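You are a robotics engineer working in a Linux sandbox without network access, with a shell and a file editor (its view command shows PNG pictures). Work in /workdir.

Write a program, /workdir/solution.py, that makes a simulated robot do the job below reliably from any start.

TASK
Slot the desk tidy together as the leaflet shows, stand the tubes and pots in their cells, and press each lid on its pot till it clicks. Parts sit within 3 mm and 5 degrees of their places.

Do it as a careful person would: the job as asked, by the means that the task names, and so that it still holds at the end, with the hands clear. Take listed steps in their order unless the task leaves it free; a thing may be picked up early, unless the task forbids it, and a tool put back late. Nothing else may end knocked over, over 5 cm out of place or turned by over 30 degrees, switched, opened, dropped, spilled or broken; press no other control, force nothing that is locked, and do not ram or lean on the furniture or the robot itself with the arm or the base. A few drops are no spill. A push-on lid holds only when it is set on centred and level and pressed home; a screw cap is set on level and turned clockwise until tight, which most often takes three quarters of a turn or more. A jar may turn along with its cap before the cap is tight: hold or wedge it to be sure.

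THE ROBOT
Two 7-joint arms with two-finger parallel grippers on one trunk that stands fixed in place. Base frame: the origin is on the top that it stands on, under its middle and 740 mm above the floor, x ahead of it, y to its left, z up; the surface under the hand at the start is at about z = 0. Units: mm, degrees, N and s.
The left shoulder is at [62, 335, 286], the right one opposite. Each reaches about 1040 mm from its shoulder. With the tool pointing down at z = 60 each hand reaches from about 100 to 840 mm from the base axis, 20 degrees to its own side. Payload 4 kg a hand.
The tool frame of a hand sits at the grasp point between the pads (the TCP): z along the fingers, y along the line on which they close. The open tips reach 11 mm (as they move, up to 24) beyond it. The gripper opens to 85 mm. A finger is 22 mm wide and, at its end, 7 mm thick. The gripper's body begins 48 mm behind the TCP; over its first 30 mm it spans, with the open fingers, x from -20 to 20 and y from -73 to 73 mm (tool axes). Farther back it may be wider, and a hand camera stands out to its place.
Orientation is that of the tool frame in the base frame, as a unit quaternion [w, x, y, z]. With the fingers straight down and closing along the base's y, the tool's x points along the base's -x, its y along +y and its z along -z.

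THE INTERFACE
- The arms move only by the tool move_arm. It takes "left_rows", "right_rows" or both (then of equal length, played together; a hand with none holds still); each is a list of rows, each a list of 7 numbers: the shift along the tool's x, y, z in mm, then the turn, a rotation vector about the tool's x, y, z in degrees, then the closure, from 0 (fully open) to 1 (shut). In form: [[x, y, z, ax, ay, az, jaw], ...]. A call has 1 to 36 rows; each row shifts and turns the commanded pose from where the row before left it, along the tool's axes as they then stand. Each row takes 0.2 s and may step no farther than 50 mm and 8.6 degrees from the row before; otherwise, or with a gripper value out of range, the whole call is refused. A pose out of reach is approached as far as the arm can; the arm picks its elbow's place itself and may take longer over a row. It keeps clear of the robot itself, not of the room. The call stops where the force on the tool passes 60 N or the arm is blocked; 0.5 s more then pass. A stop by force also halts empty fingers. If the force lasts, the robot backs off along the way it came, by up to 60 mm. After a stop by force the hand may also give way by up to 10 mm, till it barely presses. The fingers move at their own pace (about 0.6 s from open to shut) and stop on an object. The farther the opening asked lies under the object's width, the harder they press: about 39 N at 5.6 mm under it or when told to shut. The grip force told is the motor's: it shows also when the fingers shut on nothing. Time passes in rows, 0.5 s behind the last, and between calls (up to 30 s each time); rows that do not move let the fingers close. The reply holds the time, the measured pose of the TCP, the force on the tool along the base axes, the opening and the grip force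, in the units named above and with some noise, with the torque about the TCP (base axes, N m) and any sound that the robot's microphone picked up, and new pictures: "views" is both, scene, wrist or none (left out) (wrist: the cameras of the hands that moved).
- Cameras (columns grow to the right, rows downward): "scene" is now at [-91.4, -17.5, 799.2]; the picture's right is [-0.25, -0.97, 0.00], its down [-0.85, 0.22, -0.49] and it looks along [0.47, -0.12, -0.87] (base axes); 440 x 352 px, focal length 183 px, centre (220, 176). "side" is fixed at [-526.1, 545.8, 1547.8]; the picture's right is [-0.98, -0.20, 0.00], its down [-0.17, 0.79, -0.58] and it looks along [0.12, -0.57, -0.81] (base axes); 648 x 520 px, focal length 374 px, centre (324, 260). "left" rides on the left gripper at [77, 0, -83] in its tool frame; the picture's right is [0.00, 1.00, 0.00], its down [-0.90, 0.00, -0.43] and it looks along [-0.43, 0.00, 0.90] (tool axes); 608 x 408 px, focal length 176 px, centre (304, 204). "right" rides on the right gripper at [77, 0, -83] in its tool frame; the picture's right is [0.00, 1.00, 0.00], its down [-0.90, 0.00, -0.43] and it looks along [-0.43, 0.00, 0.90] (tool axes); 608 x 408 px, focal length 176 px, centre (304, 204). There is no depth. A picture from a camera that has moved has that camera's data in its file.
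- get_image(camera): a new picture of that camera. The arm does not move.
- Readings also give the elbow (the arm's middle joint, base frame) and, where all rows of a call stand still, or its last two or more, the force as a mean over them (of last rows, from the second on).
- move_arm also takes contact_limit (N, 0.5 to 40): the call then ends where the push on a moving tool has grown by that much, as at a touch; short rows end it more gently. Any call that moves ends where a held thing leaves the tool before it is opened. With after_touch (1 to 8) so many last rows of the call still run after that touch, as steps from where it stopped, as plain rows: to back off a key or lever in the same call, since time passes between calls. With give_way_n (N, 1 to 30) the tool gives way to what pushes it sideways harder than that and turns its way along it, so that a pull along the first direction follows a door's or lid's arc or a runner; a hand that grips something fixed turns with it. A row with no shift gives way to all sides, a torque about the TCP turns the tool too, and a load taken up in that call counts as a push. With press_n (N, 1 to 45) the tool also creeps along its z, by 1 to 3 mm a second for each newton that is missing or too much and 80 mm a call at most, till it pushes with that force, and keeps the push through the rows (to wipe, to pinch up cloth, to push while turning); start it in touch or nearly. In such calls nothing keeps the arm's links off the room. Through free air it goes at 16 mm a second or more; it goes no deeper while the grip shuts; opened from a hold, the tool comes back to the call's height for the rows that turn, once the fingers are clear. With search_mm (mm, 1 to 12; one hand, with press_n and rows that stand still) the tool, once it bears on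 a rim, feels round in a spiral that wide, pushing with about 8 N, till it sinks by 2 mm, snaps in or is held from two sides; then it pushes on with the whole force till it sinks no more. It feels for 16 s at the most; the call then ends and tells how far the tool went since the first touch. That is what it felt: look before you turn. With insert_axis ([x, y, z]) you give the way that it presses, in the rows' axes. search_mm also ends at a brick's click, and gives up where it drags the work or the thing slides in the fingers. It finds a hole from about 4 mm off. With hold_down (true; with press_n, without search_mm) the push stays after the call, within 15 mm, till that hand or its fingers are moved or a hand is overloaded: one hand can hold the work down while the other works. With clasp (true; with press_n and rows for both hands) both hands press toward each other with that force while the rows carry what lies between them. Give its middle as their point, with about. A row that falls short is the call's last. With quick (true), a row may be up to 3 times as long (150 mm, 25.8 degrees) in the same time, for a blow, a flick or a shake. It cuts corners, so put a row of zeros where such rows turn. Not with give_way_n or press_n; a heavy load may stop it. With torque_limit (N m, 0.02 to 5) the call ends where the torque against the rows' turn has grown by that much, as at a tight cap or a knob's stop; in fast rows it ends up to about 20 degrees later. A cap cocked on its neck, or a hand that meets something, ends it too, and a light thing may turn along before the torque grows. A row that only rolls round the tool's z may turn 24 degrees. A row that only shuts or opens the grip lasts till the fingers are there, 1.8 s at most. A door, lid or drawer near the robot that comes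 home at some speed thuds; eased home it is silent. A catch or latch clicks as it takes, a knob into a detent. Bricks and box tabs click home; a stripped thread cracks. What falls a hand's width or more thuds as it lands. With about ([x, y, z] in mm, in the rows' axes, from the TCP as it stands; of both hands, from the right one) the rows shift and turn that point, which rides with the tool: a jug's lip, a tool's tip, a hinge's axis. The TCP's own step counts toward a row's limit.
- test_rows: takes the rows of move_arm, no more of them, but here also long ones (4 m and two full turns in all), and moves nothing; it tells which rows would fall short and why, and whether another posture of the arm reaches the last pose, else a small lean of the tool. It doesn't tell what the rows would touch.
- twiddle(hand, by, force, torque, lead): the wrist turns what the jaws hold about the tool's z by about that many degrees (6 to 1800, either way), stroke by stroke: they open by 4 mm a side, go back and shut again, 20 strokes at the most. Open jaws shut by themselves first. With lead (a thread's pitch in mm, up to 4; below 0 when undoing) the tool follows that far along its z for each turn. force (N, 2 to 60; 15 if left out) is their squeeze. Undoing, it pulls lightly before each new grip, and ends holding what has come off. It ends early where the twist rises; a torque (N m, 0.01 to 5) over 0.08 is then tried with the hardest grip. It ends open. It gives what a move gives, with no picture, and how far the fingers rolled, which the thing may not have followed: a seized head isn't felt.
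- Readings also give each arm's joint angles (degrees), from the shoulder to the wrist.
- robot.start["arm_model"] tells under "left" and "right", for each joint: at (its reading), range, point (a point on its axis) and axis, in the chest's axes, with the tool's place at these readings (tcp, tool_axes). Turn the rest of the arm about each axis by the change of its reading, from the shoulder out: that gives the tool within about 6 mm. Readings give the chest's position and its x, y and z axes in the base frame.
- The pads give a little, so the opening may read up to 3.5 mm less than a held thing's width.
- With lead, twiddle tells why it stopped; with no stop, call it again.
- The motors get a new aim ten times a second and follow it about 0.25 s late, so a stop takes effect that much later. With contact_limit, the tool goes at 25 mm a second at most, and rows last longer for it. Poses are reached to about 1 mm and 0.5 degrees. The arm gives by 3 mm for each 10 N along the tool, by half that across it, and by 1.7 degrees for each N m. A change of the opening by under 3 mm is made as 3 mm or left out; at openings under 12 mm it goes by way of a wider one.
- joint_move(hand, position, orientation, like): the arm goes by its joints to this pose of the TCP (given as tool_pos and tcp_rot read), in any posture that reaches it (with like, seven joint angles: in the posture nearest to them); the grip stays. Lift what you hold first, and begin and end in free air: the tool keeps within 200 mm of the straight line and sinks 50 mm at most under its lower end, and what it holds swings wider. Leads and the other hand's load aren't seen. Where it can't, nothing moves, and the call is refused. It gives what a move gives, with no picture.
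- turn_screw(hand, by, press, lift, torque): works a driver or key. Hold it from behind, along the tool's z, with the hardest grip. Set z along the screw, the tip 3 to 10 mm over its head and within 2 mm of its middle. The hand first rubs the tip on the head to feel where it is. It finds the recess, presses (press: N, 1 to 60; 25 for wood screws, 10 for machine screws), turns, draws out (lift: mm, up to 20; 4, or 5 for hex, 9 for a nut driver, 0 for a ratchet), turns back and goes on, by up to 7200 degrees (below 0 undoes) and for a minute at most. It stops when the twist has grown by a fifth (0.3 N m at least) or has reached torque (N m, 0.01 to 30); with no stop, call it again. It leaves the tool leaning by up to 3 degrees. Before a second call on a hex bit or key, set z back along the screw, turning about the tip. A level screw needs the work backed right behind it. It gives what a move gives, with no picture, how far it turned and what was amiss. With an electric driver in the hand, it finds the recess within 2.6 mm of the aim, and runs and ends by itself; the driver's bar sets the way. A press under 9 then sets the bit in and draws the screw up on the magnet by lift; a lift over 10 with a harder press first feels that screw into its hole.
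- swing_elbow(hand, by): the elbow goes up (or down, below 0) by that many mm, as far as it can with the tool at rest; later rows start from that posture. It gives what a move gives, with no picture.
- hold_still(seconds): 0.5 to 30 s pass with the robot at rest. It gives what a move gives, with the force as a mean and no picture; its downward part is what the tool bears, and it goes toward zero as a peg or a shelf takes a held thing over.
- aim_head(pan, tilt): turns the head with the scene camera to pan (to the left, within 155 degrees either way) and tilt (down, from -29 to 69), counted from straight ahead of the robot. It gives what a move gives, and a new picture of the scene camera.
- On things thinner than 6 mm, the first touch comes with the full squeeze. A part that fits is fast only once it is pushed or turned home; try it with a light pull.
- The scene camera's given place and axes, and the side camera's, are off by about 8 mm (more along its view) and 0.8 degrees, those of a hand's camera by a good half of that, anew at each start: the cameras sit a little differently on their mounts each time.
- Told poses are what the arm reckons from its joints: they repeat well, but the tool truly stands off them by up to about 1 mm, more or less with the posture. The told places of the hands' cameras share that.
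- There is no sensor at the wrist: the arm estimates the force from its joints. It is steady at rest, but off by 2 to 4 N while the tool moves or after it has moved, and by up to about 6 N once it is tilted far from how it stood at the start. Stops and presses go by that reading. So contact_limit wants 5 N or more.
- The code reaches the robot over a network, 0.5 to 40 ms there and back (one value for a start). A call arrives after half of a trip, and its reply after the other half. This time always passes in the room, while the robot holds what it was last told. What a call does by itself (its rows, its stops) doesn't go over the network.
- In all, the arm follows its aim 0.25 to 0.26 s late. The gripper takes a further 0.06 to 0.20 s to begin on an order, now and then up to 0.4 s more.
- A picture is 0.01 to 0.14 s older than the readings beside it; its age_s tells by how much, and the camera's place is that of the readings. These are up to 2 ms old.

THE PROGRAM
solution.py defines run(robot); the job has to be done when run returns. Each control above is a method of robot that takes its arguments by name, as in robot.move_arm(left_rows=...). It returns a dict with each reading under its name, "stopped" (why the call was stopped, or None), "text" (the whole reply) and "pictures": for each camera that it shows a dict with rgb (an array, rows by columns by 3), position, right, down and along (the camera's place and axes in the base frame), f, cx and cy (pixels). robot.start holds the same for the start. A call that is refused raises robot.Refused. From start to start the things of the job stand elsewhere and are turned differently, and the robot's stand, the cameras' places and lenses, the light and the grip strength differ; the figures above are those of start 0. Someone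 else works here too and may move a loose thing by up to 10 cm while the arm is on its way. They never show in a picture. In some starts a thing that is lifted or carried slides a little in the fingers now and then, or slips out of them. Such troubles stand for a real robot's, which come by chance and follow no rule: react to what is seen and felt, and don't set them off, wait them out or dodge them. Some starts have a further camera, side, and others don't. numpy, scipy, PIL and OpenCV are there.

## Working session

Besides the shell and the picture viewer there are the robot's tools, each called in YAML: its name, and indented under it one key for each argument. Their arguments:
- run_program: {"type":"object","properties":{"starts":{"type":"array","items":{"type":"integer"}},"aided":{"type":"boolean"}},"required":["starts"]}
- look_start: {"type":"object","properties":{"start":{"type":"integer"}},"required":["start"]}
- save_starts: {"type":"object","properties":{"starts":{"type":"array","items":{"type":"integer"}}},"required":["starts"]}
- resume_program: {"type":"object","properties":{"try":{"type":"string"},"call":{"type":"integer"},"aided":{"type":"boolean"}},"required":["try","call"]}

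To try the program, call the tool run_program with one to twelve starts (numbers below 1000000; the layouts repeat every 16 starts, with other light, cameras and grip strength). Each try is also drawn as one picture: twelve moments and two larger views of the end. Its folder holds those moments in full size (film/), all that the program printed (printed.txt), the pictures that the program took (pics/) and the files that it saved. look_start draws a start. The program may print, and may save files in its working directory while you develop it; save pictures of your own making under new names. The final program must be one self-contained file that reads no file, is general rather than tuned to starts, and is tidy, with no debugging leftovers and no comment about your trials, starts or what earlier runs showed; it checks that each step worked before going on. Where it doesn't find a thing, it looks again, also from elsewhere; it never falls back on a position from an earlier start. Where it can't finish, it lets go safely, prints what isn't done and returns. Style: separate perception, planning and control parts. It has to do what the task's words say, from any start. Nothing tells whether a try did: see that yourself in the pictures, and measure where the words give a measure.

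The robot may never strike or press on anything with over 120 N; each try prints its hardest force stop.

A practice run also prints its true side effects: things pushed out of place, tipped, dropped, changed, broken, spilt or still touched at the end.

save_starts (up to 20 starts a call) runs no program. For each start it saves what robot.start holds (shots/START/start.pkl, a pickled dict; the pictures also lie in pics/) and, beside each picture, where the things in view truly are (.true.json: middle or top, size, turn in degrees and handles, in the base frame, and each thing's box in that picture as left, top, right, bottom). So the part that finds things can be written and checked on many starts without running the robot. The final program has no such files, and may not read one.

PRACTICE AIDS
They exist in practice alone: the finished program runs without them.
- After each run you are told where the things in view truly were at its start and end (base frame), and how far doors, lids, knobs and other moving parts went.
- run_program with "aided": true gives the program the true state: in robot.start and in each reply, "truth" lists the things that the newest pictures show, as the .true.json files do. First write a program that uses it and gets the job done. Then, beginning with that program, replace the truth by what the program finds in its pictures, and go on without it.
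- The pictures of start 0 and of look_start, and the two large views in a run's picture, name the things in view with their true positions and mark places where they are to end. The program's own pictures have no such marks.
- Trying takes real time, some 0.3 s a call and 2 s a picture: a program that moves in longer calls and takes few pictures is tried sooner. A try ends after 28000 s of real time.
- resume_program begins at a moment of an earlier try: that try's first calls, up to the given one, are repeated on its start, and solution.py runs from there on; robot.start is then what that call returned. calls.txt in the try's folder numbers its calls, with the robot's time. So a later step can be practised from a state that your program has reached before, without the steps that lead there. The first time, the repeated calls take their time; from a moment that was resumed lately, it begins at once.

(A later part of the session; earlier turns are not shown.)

```bash
cd /workdir/dev; sed -n 400,740p src/50_job*
```

```text
    def hand_over(self, panel, pinch):
        """Picks up a lying panel and passes it to the other hand.  Returns that hand's plan; None if it failed."""
        scene, lay = self.scene, self.scene.loose[panel]
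        if not self.pinch(panel, pinch):
            return None
        giver, taker = sorted(self.arms, key=lambda arm: arm is not pinch.arm)
        self.go(pinch.goal @ giver.hold.grasp, pinch.goal.pos[2])
        views, guess = [giver.look()], giver.hold.pose(giver.pose)
        self.arm, taker.asked = taker, approach_opening(panel) + 10.0
        views += self.views_from(poses_beside(panel, guess, taker))
        fit = fit_held_by_edges(views, panel, guess)
        pose = fit_any_way(views[1:], panel, fit.pose, reaches=(2, 1.5), slack=(1, 1, 1, 0.5, 0.5, 0.5)).pose
        plan = plan_passing(panel, pose, giver.pose, giver.opening, taker, scene, obstacles(panel, scene, self.arms))
        note('offered', self, panel, fit, pose, guess, plan)
        if plan and fit.share() > 0.4:
            if self.reach(pose @ plan.grasp, pose.rot[:, 2]) and self.grip_top(panel, pose):
                self.arm = giver
                self.withdraw(pinch.width + 12.0, -giver.pose.rot[:, 2])
                self.use(taker)
                return plan
            self.give_up_grip(approach_opening(panel) + 10.0, pose.rot[:, 2])
        self.use(giver)
        self.set_down(lay)
        self.search_for(panel, lay.pos)
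        return None

    def set_down(self, pose):
        """Brings the held part to a pose on the table or on a tray, and lets it go there."""
        arm, opening = self.arm, self.hold.opening + 9.0
        goal = pose @ self.hold.grasp
        self.go(goal.at_height(self.carrying_height()), self.carrying_height())
        if not arm.move(goal.shifted(15.0 * UP), 10.0, contact_limit=10.0):
            arm.move(goal.shifted(-6.0 * UP), 3.0, contact_limit=6.0)
        note('set down', self, goal.pos)
        self.withdraw(opening, -arm.pose.rot[:, 2])

    def carrying_height(self):
        return TALLEST + 35.0 + np.linalg.norm(self.hold.grasp.pos)

    def pick_up_panel(self, panel, may_drag):
        """Takes one step toward holding a fallen panel by its top.  Returns the plan for it once it is so held."""
        scene, middle = self.scene, self.scene.loose[panel].apply(panel.middle)
        pinch = plan_handover(panel, scene, self.arms)
        note('handover', panel, pinch)
        awkward = not pinch or (may_drag and pinch.cost > AWKWARD)
        if awkward and not self.thorough and np.linalg.norm(middle - scene.base.pos) > 150.0:
            raise Baffled(f"the {panel.name} lies badly")
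        drag = plan_drag(panel, scene, self.arms) if awkward else None
        if drag:
            note('drag', drag)
            self.drag(panel, drag)
        elif pinch:
            return self.hand_over(panel, pinch)
        else:
            scene.bumps.clear()
            self.search_for(panel, middle)
        return None

    def stand_up(self, part):
        """Stands a fallen cup or lid up again, where it or a fitted part stood before."""
        scene = self.scene
        places = [pose.pos for other, pose in self.stands.items() if other is part or other in scene.fitted]
        pinch = plan_standing_up(part, [*places, scene.loose[part].apply(part.middle)], scene, self.arms)
        note('standing up', part, pinch)
        if not pinch:
            raise Baffled(f"the {part.name} lies out of the fingers' reach")
        if self.pinch(part, pinch):
            self.set_down(pinch.goal)
            self.search_for(part, pinch.goal.pos)

    def take(self, part):
        """Gets the part into a hand, held by its top.  Returns the plan for it; None if it turns out to be fitted."""
        scene = self.scene
        scene.bumps.clear()
        if part not in scene.loose:
            self.search_for(part, self.strayed.get(part, MEETING_PLACE))
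        for tries in range(8):
            if part in scene.fitted:
                return None
            plan = plan_taking(part, scene, self.arms, self.arm)
            if plan:
                note('plan', part, plan)
                if not isinstance(part, Panel) and (part not in self.stands or scene.loose[part].pos[2] < 5.0):
                    self.stands[part] = scene.loose[part]
                leaning = isinstance(part, Panel) and part in self.strayed
                taken = self.take_leaning(part, plan) if leaning else self.take_standing(part, plan, vouched=tries > 1)
                plan = plan if taken else None
            elif isinstance(part, Panel):
                plan = self.pick_up_panel(part, may_drag=tries % 3 < 2)
            else:
                self.stand_up(part)
            if plan:
                return plan
        raise Baffled(f"the {part.name} could not be taken")


class Job(Handler):
    """Fits the parts in the leaflet's order."""

    def tool_for(self, pose):
        """The tool's pose that brings the held part to a pose in the base's frame."""
        return self.scene.base @ pose @ self.hold.grasp

    def misplacement(self, target):
        """How far the held part is off the target: a shift in the base's axes, and the tilt."""
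        pose = self.scene.base.inverse() @ self.hold.pose(self.arm.pose)
        return pose.pos - target.pos, pose.tilt

    def carry_over(self, target):
        """Carries the held part to above its place, and looks there how things stand."""
        height = self.carrying_height()
        for _ in range(3):
            goal = self.tool_for(target).at_height(height)
            self.go(goal, height)
            self.track()
            if apart(self.tool_for(target), goal) < 15.0:
                break

    def hover(self, pose):
        """Brings the held part exactly to a pose in the base's frame, after a last look.  Returns the tool's pose."""
        for _ in range(3):
            self.carry_over(pose)
            self.arm.move(self.tool_for(pose.shifted(UP)))
            before = self.scene.base
            self.track(trifle=5.0)
            if self.scene.base is before:
                break
        goal = self.tool_for(pose)
        self.arm.move(goal)
        self.arm.settle(goal, 0.3)
        return goal

    def seated(self, target):
        """Whether the held part has gone all the way down, and a panel level too."""
        part = self.hold.part
        self.hold.update(self.arm.look())
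        shift, tilt = self.misplacement(target)
        note('seated', self, shift, tilt)
        if isinstance(part, Panel):
            return shift[2] < (4.0 if part in self.strayed else 2.2) and tilt < 2.0
        return shift[2] < 27.0

    def slot_sloping(self, panel, target):
        """Tilts the held panel into its groove, feeling to the sides if it catches.  Returns whether it is in."""
        for aside, beyond in ((0.0, 0.0), (0.0, 2.0), (1.5, 2.0), (-1.5, 2.0), (3.0, 4.0), (-3.0, 4.0)):
            legs = tilt_in(panel, self.hold, aside, beyond)
            start = self.hover(legs[0][0])
            dip, slide, rest = ([self.tool_for(pose) for pose in leg] for leg in legs)
            if not self.arm.guide(start, dip[1:], contact_limit=7.0):
                self.arm.guide(slide[0], slide[1:], contact_limit=9.0)
                self.arm.guide(slide[-1], rest, contact_limit=12.0)
                if self.seated(target):
                    return True
            note('retry', self)
            self.arm.move(self.arm.aim.shifted(14.0 * UP), 4.0)
        return False

    def lower_in(self, part, target):
        """Lowers the held part into its place, feeling to the sides if it catches.  Returns whether it is in."""
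        for aside in ((0, 0), (0, 0), (0, 1), (0, -1), (1, 0), (-1, 0), (0, 2), (0, -2)):
            pose = target @ level(*(1.5 if isinstance(part, Panel) else 4.0) * np.array(aside), 0.0)
            start = self.hover(pose.shifted(entry_height(part) * UP))
            end = self.tool_for(self.scene.play @ pose.shifted(-5.0 * UP))
            self.arm.guide(start, straight(start, end, 4.0), contact_limit=8.0)
            if self.seated(target):
                return True
            self.arm.move(self.arm.aim.at_height(start.pos[2]), 8.0)
        return False

    def press_on(self, lid, target):
        """Sets the held lid on its pot and presses it.  Returns whether it has clicked."""
        for _ in range(2):
            pose = Pose(self.scene.fitted[lid.pot].pos + (lid.pot.height - PLUG) * UP, target.rot)
            start = self.hover(pose.shifted(entry_height(lid) * UP))
            self.arm.guide(start, straight(start, self.tool_for(pose.shifted(-3.0 * UP)), 2.0), contact_limit=8.0)
            note('touch', self, self.misplacement(pose))
            for options in ({}, {"search_mm": 5.0}):
                clicked = self.arm.press(28.0, **options)
                note('press', self, self.misplacement(pose))
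                if clicked:
                    return True
            self.arm.move(self.arm.aim.at_height(start.pos[2]), 4.0)
        return False

    def let_go(self, part):
        """Lets a fitted part go.  Returns where the tool stood, in the base's frame."""
        self.arm.hold = None
        self.arm.grip(release_opening(part))
        stood = self.scene.base.inverse() @ self.arm.pose
        self.withdraw(release_opening(part))
        return stood

    def centre(self, part, stood):
        """Shifts a cup, or a pot by its lid's knob, to its place in its cell.  Returns whether it is there.

        It is gripped again just where the tool stood when it was let go, so only the shift need be exact."""
        for tries_left in range(3, -1, -1):
            pose = self.inspect(part)
            if not pose:
                return False
            self.scene.fitted[part] = pose
            if apart(pose, self.scene.place(part)) < CENTRED or not tries_left:
                return True
            arm, tool = self.arm, self.scene.base @ stood
            self.reach(tool, UP)
            arm.settle(tool, 0.3)
            arm.grip(gripping_opening(part))
            shift = self.scene.base.rot @ (self.scene.place(part).pos - pose.pos)
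            lifted = arm.pose.shifted(2.0 * UP + shift)
            arm.follow([arm.aim.shifted(2.0 * UP), arm.aim.shifted(2.0 * UP + shift)])
            arm.settle(lifted, 0.3)
            arm.move(arm.aim.shifted(-2.0 * UP))
            note('shifted', self, shift)
            stood = self.let_go(part)

    def straighten(self, panel):
        """Sets a sloping panel upright if it leans in its groove, as the slotted panels need it."""
        pose = self.inspect(panel)
        aside = top_offset(panel, pose, panel.home) if pose else 0.0
        plan = aside > 2.5 and plan_taking(panel, self.scene, self.arms, self.arm)
        if plan and plan.cost < CRAMPED:
            self.use(plan.arm)
            self.arm.asked = approach_opening(panel) + 2.0 * aside
            if self.reach(self.scene.base @ panel.home @ plan.grasp, UP):
                self.arm.grip(gripping_opening(panel))
            note('straightened', self, aside)
            self.let_go(panel)

    def install(self, part):
        """Takes a part and fits it, or looks where it has got to instead."""
        if part is SLOTTED[0]:
            for panel in SLOPING:
                self.straighten(panel)
        plan = self.take(part)
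        if not plan:
            return
        target = spun(part.home, plan.spin_to)
        fitting = self.slot_sloping if part in SLOPING else self.press_on if part in LIDS else self.lower_in
        if isinstance(part, Panel) and part in self.strayed:
            self.check_grip()
        fits = fitting(part, target)
        if not fits and isinstance(part, Panel):
            self.check_grip()
            fits = fitting(part, target)
        if fits:
            stood = self.let_go(part)
            self.scene.fitted[part] = part.home
            if self.inspect(part) if isinstance(part, Panel) else self.centre(part, stood):
                return
        else:
            self.set_down(self.stands[part])
        self.search_for(part, self.arm.pose.pos)

    def fit(self, part):
        """Goes on till the part is seen to be in its place."""
        for _ in range(5):
            try:
                self.install(part)
            except Dropped as drop:
                note('DROPPED', self)
                self.search_for(part, *drop.args)
            if part in self.scene.fitted:
                return
        raise Baffled(f"the {part.name} would not go in")

    def do_step(self, parts):
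        """Fits the parts of one step.  One that is hard to get at waits till the others are out of its way."""
        for thorough in (False, True) if len(parts) > 1 else (True,):
            self.thorough = thorough
            for part in parts:
                if part in self.scene.fitted:
                    continue
                if part in self.strayed:
                    self.scene.loose.pop(part, None)
                try:
                    self.fit(part)
                except Baffled:
                    if thorough:
                        raise

    def review(self, part):
        """A last look at a tube or at a lidded pot, which is centred again if it has shifted."""
        pose = self.inspect(part)
        if not pose:
            self.search_for(part, self.scene.base.apply(part.home.pos))
            self.fit(part)
        elif apart(pose, self.scene.place(part)) > 1.5 * CENTRED:
            self.scene.fitted[part] = pose
            plan = plan_taking(part, self.scene, self.arms, self.arm)
            if plan and plan.cost < CRAMPED:
                self.use(plan.arm)
                self.arm.asked = release_opening(part)
                self.centre(part, spun(pose, plan.spin_from) @ plan.grasp)

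    def do(self):
        self.survey()
        for step in STEPS:
            self.do_step(step)
        for part in TUBES + LIDS:
            self.review(part)

    def empty_hand(self):
        """Sets down what the hand holds: where it stood or, failing that, right below."""
        with contextlib.suppress(Stuck):
            if self.hold.part in self.stands:
                self.set_down(self.stands[self.hold.part])
        if self.hold:
            self.arm.move(self.arm.aim.at_height(0.0), 5.0, contact_limit=8.0)
            self.withdraw(self.hold.opening + 9.0)

    def clear_hands(self):
        """Empties both hands and takes them out of the way."""
        for arm in self.arms:
            if arm.hold:
                self.arm = arm
                with contextlib.suppress(Dropped):
                    self.empty_hand()
        self.use(None)


def run(robot):
    job = Job(robot)
    try:
        job.do()
    except Exception as trouble:  # Whatever it is, the hands have to be cleared.
        note('trouble', trouble)
        missing = ", ".join(part.name for part in PARTS if part not in job.scene.fitted)
        print(f"Not finished: {trouble}.  Not fitted: {missing or 'none'}.")
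    with contextlib.suppress(Stuck, robot.Refused):
        job.clear_hands()
```

```bash
cd /workdir/dev; cat src/00_head.py src/05_robot.py src/10_kit.py src/40_arm.py
```

```text
"""Assembles the desk tidy: panels into the base, tubes and pots into their cells, lids on the pots.

Units are mm, degrees and N.  A hand's heading is the compass direction in which its camera looks
when the fingers point down.  The base's own axes are u (across the grooves) and v (along them,
away from the red edge).
"""
import contextlib
import itertools
import math
from dataclasses import dataclass, field, replace
from functools import lru_cache, partial
from operator import attrgetter, itemgetter

import cv2
import numpy as np
from scipy.ndimage import gaussian_filter1d
from scipy.optimize import least_squares
from scipy.spatial import ConvexHull, KDTree
from scipy.spatial.transform import Rotation

# ======================================================================================
# Geometry
# ======================================================================================

DOWN = np.diag([-1.0, 1.0, -1.0])
UP = np.array([0.0, 0.0, 1.0])

first = itemgetter(0)
by_cost = attrgetter("cost")
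by_sureness = attrgetter("sureness")


def wrap(angle):
    return (angle + 180.0) % 360.0 - 180.0


def turn(vector):
    return Rotation.from_rotvec(vector, degrees=True).as_matrix()


def turn_vector(matrix):
    return Rotation.from_matrix(matrix).as_rotvec(degrees=True)


def shortest_turn(start, end):
    return Rotation.align_vectors([end], [start])[0].as_matrix()


def about_z(angle):
    c, s = math.cos(math.radians(angle)), math.sin(math.radians(angle))
    return np.array([[c, -s, 0.0], [s, c, 0.0], [0.0, 0.0, 1.0]])


def bearing(vector):
    return math.degrees(math.atan2(vector[1], vector[0]))


def unit(vectors):
    return vectors / np.maximum(np.linalg.norm(vectors, axis=-1, keepdims=True), 1e-9)


@dataclass
class Pose:
    """A rigid frame: its origin and its axes (columns)."""
    pos: np.ndarray
    rot: np.ndarray

    def __post_init__(self):
        self.pos = np.array(self.pos, float)

    def __matmul__(self, other):
        return Pose(self.apply(other.pos), self.rot @ other.rot)

    def apply(self, points):
        return np.asarray(points, float) @ self.rot.T + self.pos

    def local(self, points):
        return (np.asarray(points, float) - self.pos) @ self.rot

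    def inverse(self):
        return Pose(-self.pos @ self.rot, self.rot.T)

    def shifted(self, by):
        return Pose(self.pos + by, self.rot)

    def at_height(self, z):
        return Pose([self.pos[0], self.pos[1], z], self.rot)

    def nudged(self, six):
        """The frame after a shift and a turn in its own axes."""
        return self @ Pose(six[:3], turn(six[3:]))

    @property
    def yaw(self):
        return bearing(self.rot[:, 0])

    @property
    def tilt(self):
        return math.degrees(math.acos(np.clip(self.rot[2, 2], -1.0, 1.0)))

    @property
    def heading(self):
        return bearing(self.rot[:, 1]) - 90.0


def level(x, y, z, yaw=0.0):
    return Pose([x, y, z], about_z(yaw))


def spun(pose, angle):
    return pose @ level(0.0, 0.0, 0.0, angle)


def pointing_down(pos, heading, lean=0.0):
    """A tool pose with the fingers down, leaning toward the heading by so many degrees."""
    return Pose(pos, about_z(heading) @ turn([0.0, -lean, 0.0]) @ DOWN)


class Solid:
    """The convex hull of some points."""

    def __init__(self, points):
        planes = np.unique(ConvexHull(points).equations.round(4), axis=0)
        self.normals, self.offsets = planes[:, :3], planes[:, 3]

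    def entry(self, eye, points, margin=0.0):
        """At what share of the way to each point a ray from the eye meets the solid, grown by the margin."""
        outside = self.normals @ eye + self.offsets - margin
        closing = (eye - points) @ self.normals.T
        crossing = outside / np.where(np.abs(closing) < 1e-9, 1e-9, closing)
        enter = np.where(closing > -1e-9, crossing, 0.0).max(-1)
        return np.where(enter < np.where(closing > -1e-9, np.inf, crossing).min(-1), enter, np.inf)

    def hides(self, eye, points, margin=0.0):
        return self.entry(eye, points, margin) < 1.0


def circle(radius, z, count=24):
    angle = np.arange(count) * 2 * np.pi / count
    return np.stack([radius * np.cos(angle), radius * np.sin(angle), np.full(count, float(z))], -1)


def cylinder(radius, low, high, count=32):
    return np.r_[circle(radius, low, count), circle(radius, high, count)]


def block(half, top):
    return np.array(list(itertools.product((-half[0], half[0]), (-half[1], half[1]), (0.0, top))))


def apart(one, other):
    """How far two poses are apart as seen from above."""
    return float(np.linalg.norm(one.pos[:2] - other.pos[:2]))


# ======================================================================================
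# The hand, in the tool's frame
# ======================================================================================

FULL_OPENING = 85.0
CAMERA_MOUNT = Pose([77.0, 0.0, -82.6], np.array([[0.0, 1.0, 0.0], [-0.9026, 0.0, -0.4305],
                                                  [-0.4305, 0.0, 0.9026]]).T)
CAMERA_AND_WRIST = np.array([[[30, -25, -125], [97, 25, -72]], [[-48, -48, -360], [48, 48, -200]]], float)


def tip_reach(opening):
    """How far the finger tips stand beyond the TCP."""
    return float(np.interp(opening, [0, 20, 45, 55, 70, 85], [24.3, 24.2, 22.0, 20.2, 16.5, 11.0]))


@lru_cache(maxsize=64)
def gripper_boxes(opening):
    """The gripper as boxes, each given by two opposite corners."""
    tip, gap = tip_reach(opening), opening / 2
    boxes = [[[-20, -42, -100], [20, 42, -48]], [[-38, -38, -200], [38, 38, -90]], [[-56, -18, -125], [-30, 18, -77]]]
    spans = [(11, gap, gap + 7.5, tip - 7, tip), (11, gap, gap + 12.5, tip - 42, tip - 7),
             (14, gap, gap + 33, tip - 54, tip - 42)]
    inner, outer = np.linspace(gap, 5, 5), np.linspace(gap + 33, 63 + 0.12 * opening, 5)
    z = np.linspace(tip - 54, -90, 5)
    spans += [(19.5, inner[i], outer[i], z[i], z[i - 1]) for i in range(1, 5)]
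    boxes += [[[-x, side * y0, z0], [x, side * y1, z1]] for x, y0, y1, z0, z1 in spans for side in (-1, 1)]
    return np.array(boxes, float)


# ======================================================================================
# The kit, as the leaflet shows it
# ======================================================================================

PITCH = 56.0
BOARD = 4.0
NOTCH = 4.6
FLUTE = 7.6
BASE_HALF = (100.0, 75.5)
BASE_TOP = 15.0
FRONT_STRIPE = 72.0
GROOVE_FLOOR = 7.0
GROOVE_HALF = (3.3, 68.5)
GROOVES = (-1.5 * PITCH, -0.5 * PITCH, 0.5 * PITCH, 1.5 * PITCH)
RACK_PITCH = 34.0
RACK_TOP = 14.0
RACK_FLOOR = 6.0
LEAFLET_FOOT, LEAFLET_SLOPE, LEAFLET_SPANS = 75.0, 1.3, ((-220, 220), (385, 820))
WALL = 255.0
CUP_RADIUS = 22.0
CUP_BORE = 18.5
LID_DISC = 11.0
KNOB_RADIUS = 7.1
PLUG = 6.0
COLOURS = {"purple": (280.0, 48.0, 0.12), "teal": (180.0, 22.0, 0.39), "blue": (216.0, 17.0, 0.33),
           "yellow": (52.0, 15.0, 0.33), "orange": (25.0, 11.0, 0.33), "red": (3.0, 12.0, 0.33)}


@dataclass(eq=False)
class Part:
    """A part's frame lies in the middle of its underside; `home` is that frame in the base's.

    Each kind gives the `corners` of its hull, points `filling` its coloured body and the `outline` of its top."""
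    name: str
    home: Pose
    height: float

    @property
    def middle(self):
        return self.height / 2 * UP

    def turned_over(self, pose):
        """The pose in which the part takes up the same room with its top and its foot swapped."""
        return pose @ Pose(2.0 * self.filling().mean(0) * UP, turn([0.0, 180.0, 0.0]))


def upper_face(pose):
    """Toward which end of its x a lying or leaning panel has its upper face: 1 or -1."""
    return math.copysign(1.0, pose.rot[2, 0])


@dataclass(eq=False)
class Panel(Part):
    """Its x is across the board, its y along it and uphill; `height` is that of its middle.

    The corrugation that shows in its top edge runs along x = `zigzag`.  A notch is given by its y
    and the heights between which it runs; `shade` is how much browner than wood its faces are."""
    half_length: float
    slope: float
    zigzag: float
    notches: list
    shade: tuple
    width = BOARD

    def top(self, y):
        return self.height + self.slope * y

    def corners(self):
        return np.array([[x, y, z] for x in (-BOARD / 2, BOARD / 2) for y in (-self.half_length, self.half_length)
                         for z in (0.0, self.top(y))])

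    def border(self, grown=0.0):
        """The corners of its middle plane, in order round it."""
        ends = self.half_length + grown
        return np.array([[0.0, -ends, -grown], [0.0, -ends, self.top(-ends) + grown],
                         [0.0, ends, self.top(ends) + grown], [0.0, ends, -grown]])

    def filling(self):
        front_low, front_high, back_high, back_low = self.border(-4.0)
        return np.linspace(np.linspace(front_low, front_high, 3), np.linspace(back_low, back_high, 3), 7).reshape(-1, 3)

    def outline(self):
        return np.array([[x, y, self.top(y)] for x in (-BOARD / 2, BOARD / 2)
                         for y in np.linspace(-self.half_length, self.half_length, round(self.half_length / 2.5))])

    def stood_up(self, pose):
        """The pose turned about the panel's foot till it no longer leans."""
        return pose.nudged([0, 0, 0, 0, math.degrees(math.atan2(pose.rot[2, 0], pose.rot[2, 2])), 0])

    def laid_flat(self, pose, z):
        """The pose turned the shortest way till the panel lies flat, with its middle at the height z."""
        axes = shortest_turn(pose.rot[:, 0], upper_face(pose) * UP) @ pose.rot
        return Pose([*pose.apply(self.middle)[:2], z], axes) @ level(*-self.middle)


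@dataclass(eq=False)
class Cup(Part):
    """A tube, which is open at both ends, or a pot.

    Its colour is a hue, how far the light may shift that, and the least saturation."""
    colour: tuple
    width = 2 * CUP_RADIUS

    def corners(self):
        return cylinder(CUP_RADIUS, 0.0, self.height, 12)

    def filling(self):
        return np.concatenate([circle(CUP_RADIUS - 3.0, z, 6) for z in np.linspace(4.0, self.height - 4.0, 4)])

    def outline(self):
        return circle(CUP_RADIUS, self.height, 32)


@dataclass(eq=False)
class Lid(Part):
    colour: tuple
    pot: Cup
    width = 2 * KNOB_RADIUS

    def corners(self):
        return np.r_[cylinder(CUP_RADIUS, PLUG, LID_DISC, 12), circle(KNOB_RADIUS, self.height, 6)]

    def filling(self):
        return np.concatenate([circle(radius, (PLUG + LID_DISC) / 2, 10) for radius in (15.0, CUP_RADIUS - 1.5)])

    def outline(self):
        return np.r_[circle(CUP_RADIUS, LID_DISC), circle(KNOB_RADIUS, self.height, 8)]


SLOPING = [Panel(f"sloping panel {number}", level(u, 0.0, GROOVE_FLOOR), 56.0, 68.0, 0.25, -0.7,
                 [(-PITCH, 25.0, 38.0), (0.0, 32.0, 52.0), (PITCH, 39.0, 66.0)], (0.07, 0.8))
           for number, u in enumerate(GROOVES, 1)]
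SLOTTED = [Panel(f"{name} slotted panel", level(0.0, row * PITCH, BASE_TOP, 90.0), height, 96.0, 0.0, 0.6,
                 [(u, 0.0, height / 2) for u in GROOVES], (-0.75, -0.15))
           for name, row, height in (("tall", 1, 62.0), ("medium", 0, 48.0), ("low", -1, 34.0))]
TUBES = [Cup(f"{name} tube", level(column * PITCH, PITCH / 2, BASE_TOP), height, COLOURS[name])
         for name, column, height in (("purple", 1, 88.0), ("teal", 0, 100.0), ("blue", -1, 112.0))]
POTS = [Cup(f"{name} pot", level(column * PITCH, -PITCH / 2, BASE_TOP), 62.0, COLOURS[name])
        for name, column in (("red", -1), ("orange", 0), ("yellow", 1))]
LIDS = [Lid(f"{pot.name} lid", pot.home.shifted((pot.height - PLUG) * UP), 26.0, pot.colour, pot) for pot in POTS]
STEPS = [SLOPING, *([panel] for panel in SLOTTED), TUBES, POTS, LIDS]
PARTS = [part for step in STEPS for part in step]


@dataclass(eq=False)
class Rack:
    """A tray with a row of panels along its x."""
    name: str
    half: tuple
    panels: list

    def seat(self, panel):
        return level(RACK_PITCH * (self.panels.index(panel) - (len(self.panels) - 1) / 2), 0.0, RACK_FLOOR)


RACKS = [Rack("rack of sloping panels", (63.3, 76.6), SLOPING),
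         Rack("rack of slotted panels", (46.0, 104.6), SLOTTED[::-1])]


@dataclass
class Scene:
    """What is known of the table: loose parts have a pose on it, fitted ones a pose in the base's frame.

    The grid of panels has some play in the base.  Once it is complete, `base` goes by the grid, and `play`
    is the base's own pose in that frame.
    `bumps` are points where the fingers have lately been stopped or have found no hold."""
    base: Pose = None
    racks: dict = field(default_factory=dict)
    loose: dict = field(default_factory=dict)
    fitted: dict = field(default_factory=dict)
    bumps: list = field(default_factory=list)
    play: Pose = field(default_factory=partial(level, 0.0, 0.0, 0.0))

    def poses(self, but=()):
        poses = {**self.loose, **{part: self.base @ pose for part, pose in self.fitted.items()}}
        return {part: pose for part, pose in poses.items() if part not in but}

    def place(self, part):
        """Where a part belongs on the base itself."""
        return self.play @ part.home

    def seat(self, panel):
        """Where a panel stands in its rack."""
        return next(pose @ rack.seat(panel) for rack, pose in self.racks.items() if panel in rack.panels)

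    def leaflets(self, grown=0.0):
        """The wedges that the leaflets take up, leaning back behind the slotted panels."""
        section = ((-grown, 0.0), (200.0, 0.0), (200.0 - grown, 200.0 * LEAFLET_SLOPE))
        return [Solid(self.racks[RACKS[1]].apply([[LEAFLET_FOOT + back, y, z] for y in span for back, z in section]))
                for span in LEAFLET_SPANS]

    def trays(self, top=BASE_TOP):
        """The corners of the base and of the racks."""
        racks = [pose.apply(block(rack.half, top)) for rack, pose in self.racks.items()]
        return [self.base.apply(block(BASE_HALF, top)), *racks]

    def solids(self, but=()):
        """What may hide a thing from view: the parts and the leaflets."""
        return [Solid(pose.apply(part.corners())) for part, pose in self.poses(but).items()] + self.leaflets(-6.0)


# ======================================================================================
# Control: an arm
# ======================================================================================

GIVE = 0.38


class Dropped(Exception):
    """A held part has left the fingers, at the place that is given."""


class Arm:
    """One arm: its readings, its moves and its camera."""

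    def __init__(self, robot, side):
        self.robot, self.side = robot, side
        self.mirror = 1.0 if side == "left" else -1.0
        self.mount = CAMERA_MOUNT
        self.hold = None
        self.reply = robot.start
        self.aim = self.pose
        self.asked = self.opening
        joints = np.array(robot.start["arm_model"][side]["point"]) + robot.start["chest position"]
        self.shoulder = np.array([*joints[0, :2], joints[1, 2]])
        self.other_shoulder = self.shoulder * [1, -1, 1]
        self.upper_arm = np.linalg.norm(joints[3] - joints[1])
        self.forearm = np.linalg.norm(joints[5] - joints[3])
        self.hand_length = np.linalg.norm(self.pose.pos - joints[5])

    @property
    def pose(self):
        w, x, y, z = self.reply[f"{self.side}_tcp_rot"]
        return Pose(self.reply[f"{self.side}_tool_pos"], Rotation.from_quat([x, y, z, w]).as_matrix())

    @property
    def opening(self):
        return self.reply[f"{self.side}_opening"]

    @property
    def force(self):
        return np.array(self.reply[f"{self.side}_contact_force"])

    @property
    def joints(self):
        return np.array(self.reply[f"{self.side}_joint angles"])

    @property
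    def tips(self):
        """The ends of the two fingers."""
        return self.pose.apply([[0.0, side * (self.opening / 2 + 4.0), tip_reach(self.opening)] for side in (-1, 1)])

    def check_hold(self, reply):
        """Raises Dropped if the reply says so, or if the fingers have closed on where the held part was."""
        if self.hold:
            closed = reply[f"{self.side}_opening"] < min(self.hold.opening - 1.5, self.asked + 2.0)
            if closed or "left the tool" in (reply["stopped"] or ""):
                self.hold, self.aim = None, self.pose
                raise Dropped(self.pose.pos)

    def wrist(self, tool):
        """Where the wrist is for a pose, from the shoulder."""
        return tool.pos - self.hand_length * tool.rot[:, 2] - self.shoulder

    def posture(self, tool):
        """The joint angles for a pose, with the elbow up; None out of reach."""
        wrist = self.wrist(tool)
        span, a, b = np.linalg.norm(wrist), self.upper_arm, self.forearm
        bend = (span ** 2 - a ** 2 - b ** 2) / (2 * a * b)
        if not -0.81 < bend < 0.97:
            return None
        elbow = math.degrees(math.acos(bend))
        lift = math.degrees(math.acos(wrist[2] / span) - math.acos((span ** 2 + a ** 2 - b ** 2) / (2 * a * span)))
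        hand = (about_z(bearing(wrist)) @ turn([0.0, lift + elbow, 0.0])).T @ tool.rot
        twist = (bearing(hand[:, 2]) + 90.0) % 180.0 - 90.0
        hand = about_z(-twist) @ hand
        return np.array([-self.mirror * bearing(wrist), lift, 0.0, elbow, self.mirror * twist,
                         bearing(hand[[2, 0], 2]), wrap(180.0 + self.mirror * bearing(hand[1, 1::-1]))])

    def way(self, tool):
        """The bearing of the tool from the shoulder."""
        return bearing(tool.pos - self.shoulder)

    def roll(self, tool):
        """The angle that the last joint has at the tool's place and heading, with the fingers straight down."""
        return wrap(180.0 + self.mirror * (self.way(tool) - tool.heading))

    def _rows(self, poses):
        closure = float(np.clip(1.0 - self.asked / FULL_OPENING, 0.0, 1.0))
        rows, before = [], self.aim
        for pose in poses:
            step = before.inverse() @ pose
            rows.append([*map(float, step.pos), *map(float, turn_vector(step.rot)), closure])
            before = pose
        return rows

    def follow(self, poses, **options):
        """Moves through the poses, one a row.  Returns why it stopped early, or None."""
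        for begin in range(0, len(poses), 36):
            part = poses[begin:begin + 36]
            self.reply = self.robot.move_arm(**{f"{self.side}_rows": self._rows(part)}, **options)
            self.check_hold(self.reply)
            way = np.linalg.norm(part[-1].pos - self.aim.pos)
            off = part[-1].inverse() @ self.pose
            six = np.r_[off.pos, turn_vector(off.rot)]
            short = np.linalg.norm(six[:3]) > 6.0 or np.linalg.norm(six[3:]) > 3.0
            if self.reply["stopped"] or "press_n" in options or short:
                self.aim = self.pose
                return self.reply["stopped"] or (None if "press_n" in options else "fell short")
            # Rows are steps from the pose last commanded, which is known only by where the tool got to.
            trust = 0.7 if way > 60.0 else 0.3
            self.aim = part[-1].nudged(six * np.repeat([trust, 0.3 * trust], 3))
        return None

    def move(self, goal, step=40.0, **options):
        return self.follow(straight(self.aim, goal, step), **options)

    def settle(self, goal, within=0.5, angle=0.4, tries=4):
        """Trims the aim till the measured pose is at the goal."""
        for _ in range(tries):
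            shift, twist = goal.pos - self.pose.pos, turn_vector(goal.rot @ self.pose.rot.T)
            if np.linalg.norm(shift[:2]) < within and abs(shift[2]) < 1.0 and np.abs(twist).max() < angle:
                break
            trim = np.where(np.abs(twist) < 0.8 * angle, 0.0, 0.6 * twist)
            self.move(Pose(self.aim.pos + 0.6 * shift, turn(trim) @ self.aim.rot))

    def guide(self, start, poses, **options):
        """Follows the poses with the trim that the tool has got at the start."""
        trim = start.inverse() @ self.aim
        return self.follow([pose @ trim for pose in poses], **options)

    def press(self, force, **options):
        """Presses straight down and eases off again.  Returns whether a click was heard."""
        self.follow([self.aim] * 10, press_n=force, **options)
        sounds = " ".join(line for line in self.reply["text"].splitlines() if "heard" in line)
        self.aim = self.pose.shifted(-GIVE * max(0.0, self.force[2]) * UP)
        self.move(self.pose, 4.0)
        return "snap" in sounds or "click" in sounds

    def grip(self, opening):
        self.asked = opening
        self.follow([self.aim] * 3)

    def look(self):
        self.follow([self.aim], views="wrist")
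        picture = self.reply["pictures"][self.side]
        axes = np.array([picture["right"], picture["down"], picture["along"]]).T
        tool = Pose(self.pose.pos, Rotation.from_matrix(axes @ CAMERA_MOUNT.rot.T).as_matrix())
        return View(picture, tool, self.opening, self.mount)

    def swing_to(self, goal):
        """Goes to a pose in free air by the joints, which also brings a strayed elbow back up."""
        joints = self.posture(goal)
        if joints is not None:
            x, y, z, w = Rotation.from_matrix(goal.rot).as_quat()
            with contextlib.suppress(self.robot.Refused):
                self.reply = self.robot.joint_move(hand=self.side, position=goal.pos.tolist(),
                                                   orientation=[w, x, y, z], like=joints.tolist())
                self.aim = self.pose

    def travel(self, goal, height):
        """Goes over to the goal, at the height at least.  Returns why it didn't get there, or None."""
        load = np.linalg.norm(self.hold.grasp.pos) if self.hold else 0.0
        swing = not self.hold and (apart(self.aim, goal) > 220.0 or abs(self.joints[2]) > 25.0)
        for _ in range(3):
            if swing:
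                start, end = (pose.at_height(max(pose.pos[2], SWINGING_HEIGHT + load)) for pose in (self.aim, goal))
                self.move(start)
                self.swing_to(kept_off(self, end))
            stopped = self.follow(route(self, goal, height))
            swing = stopped == "fell short"
            if not swing:
                break
        return stopped
```

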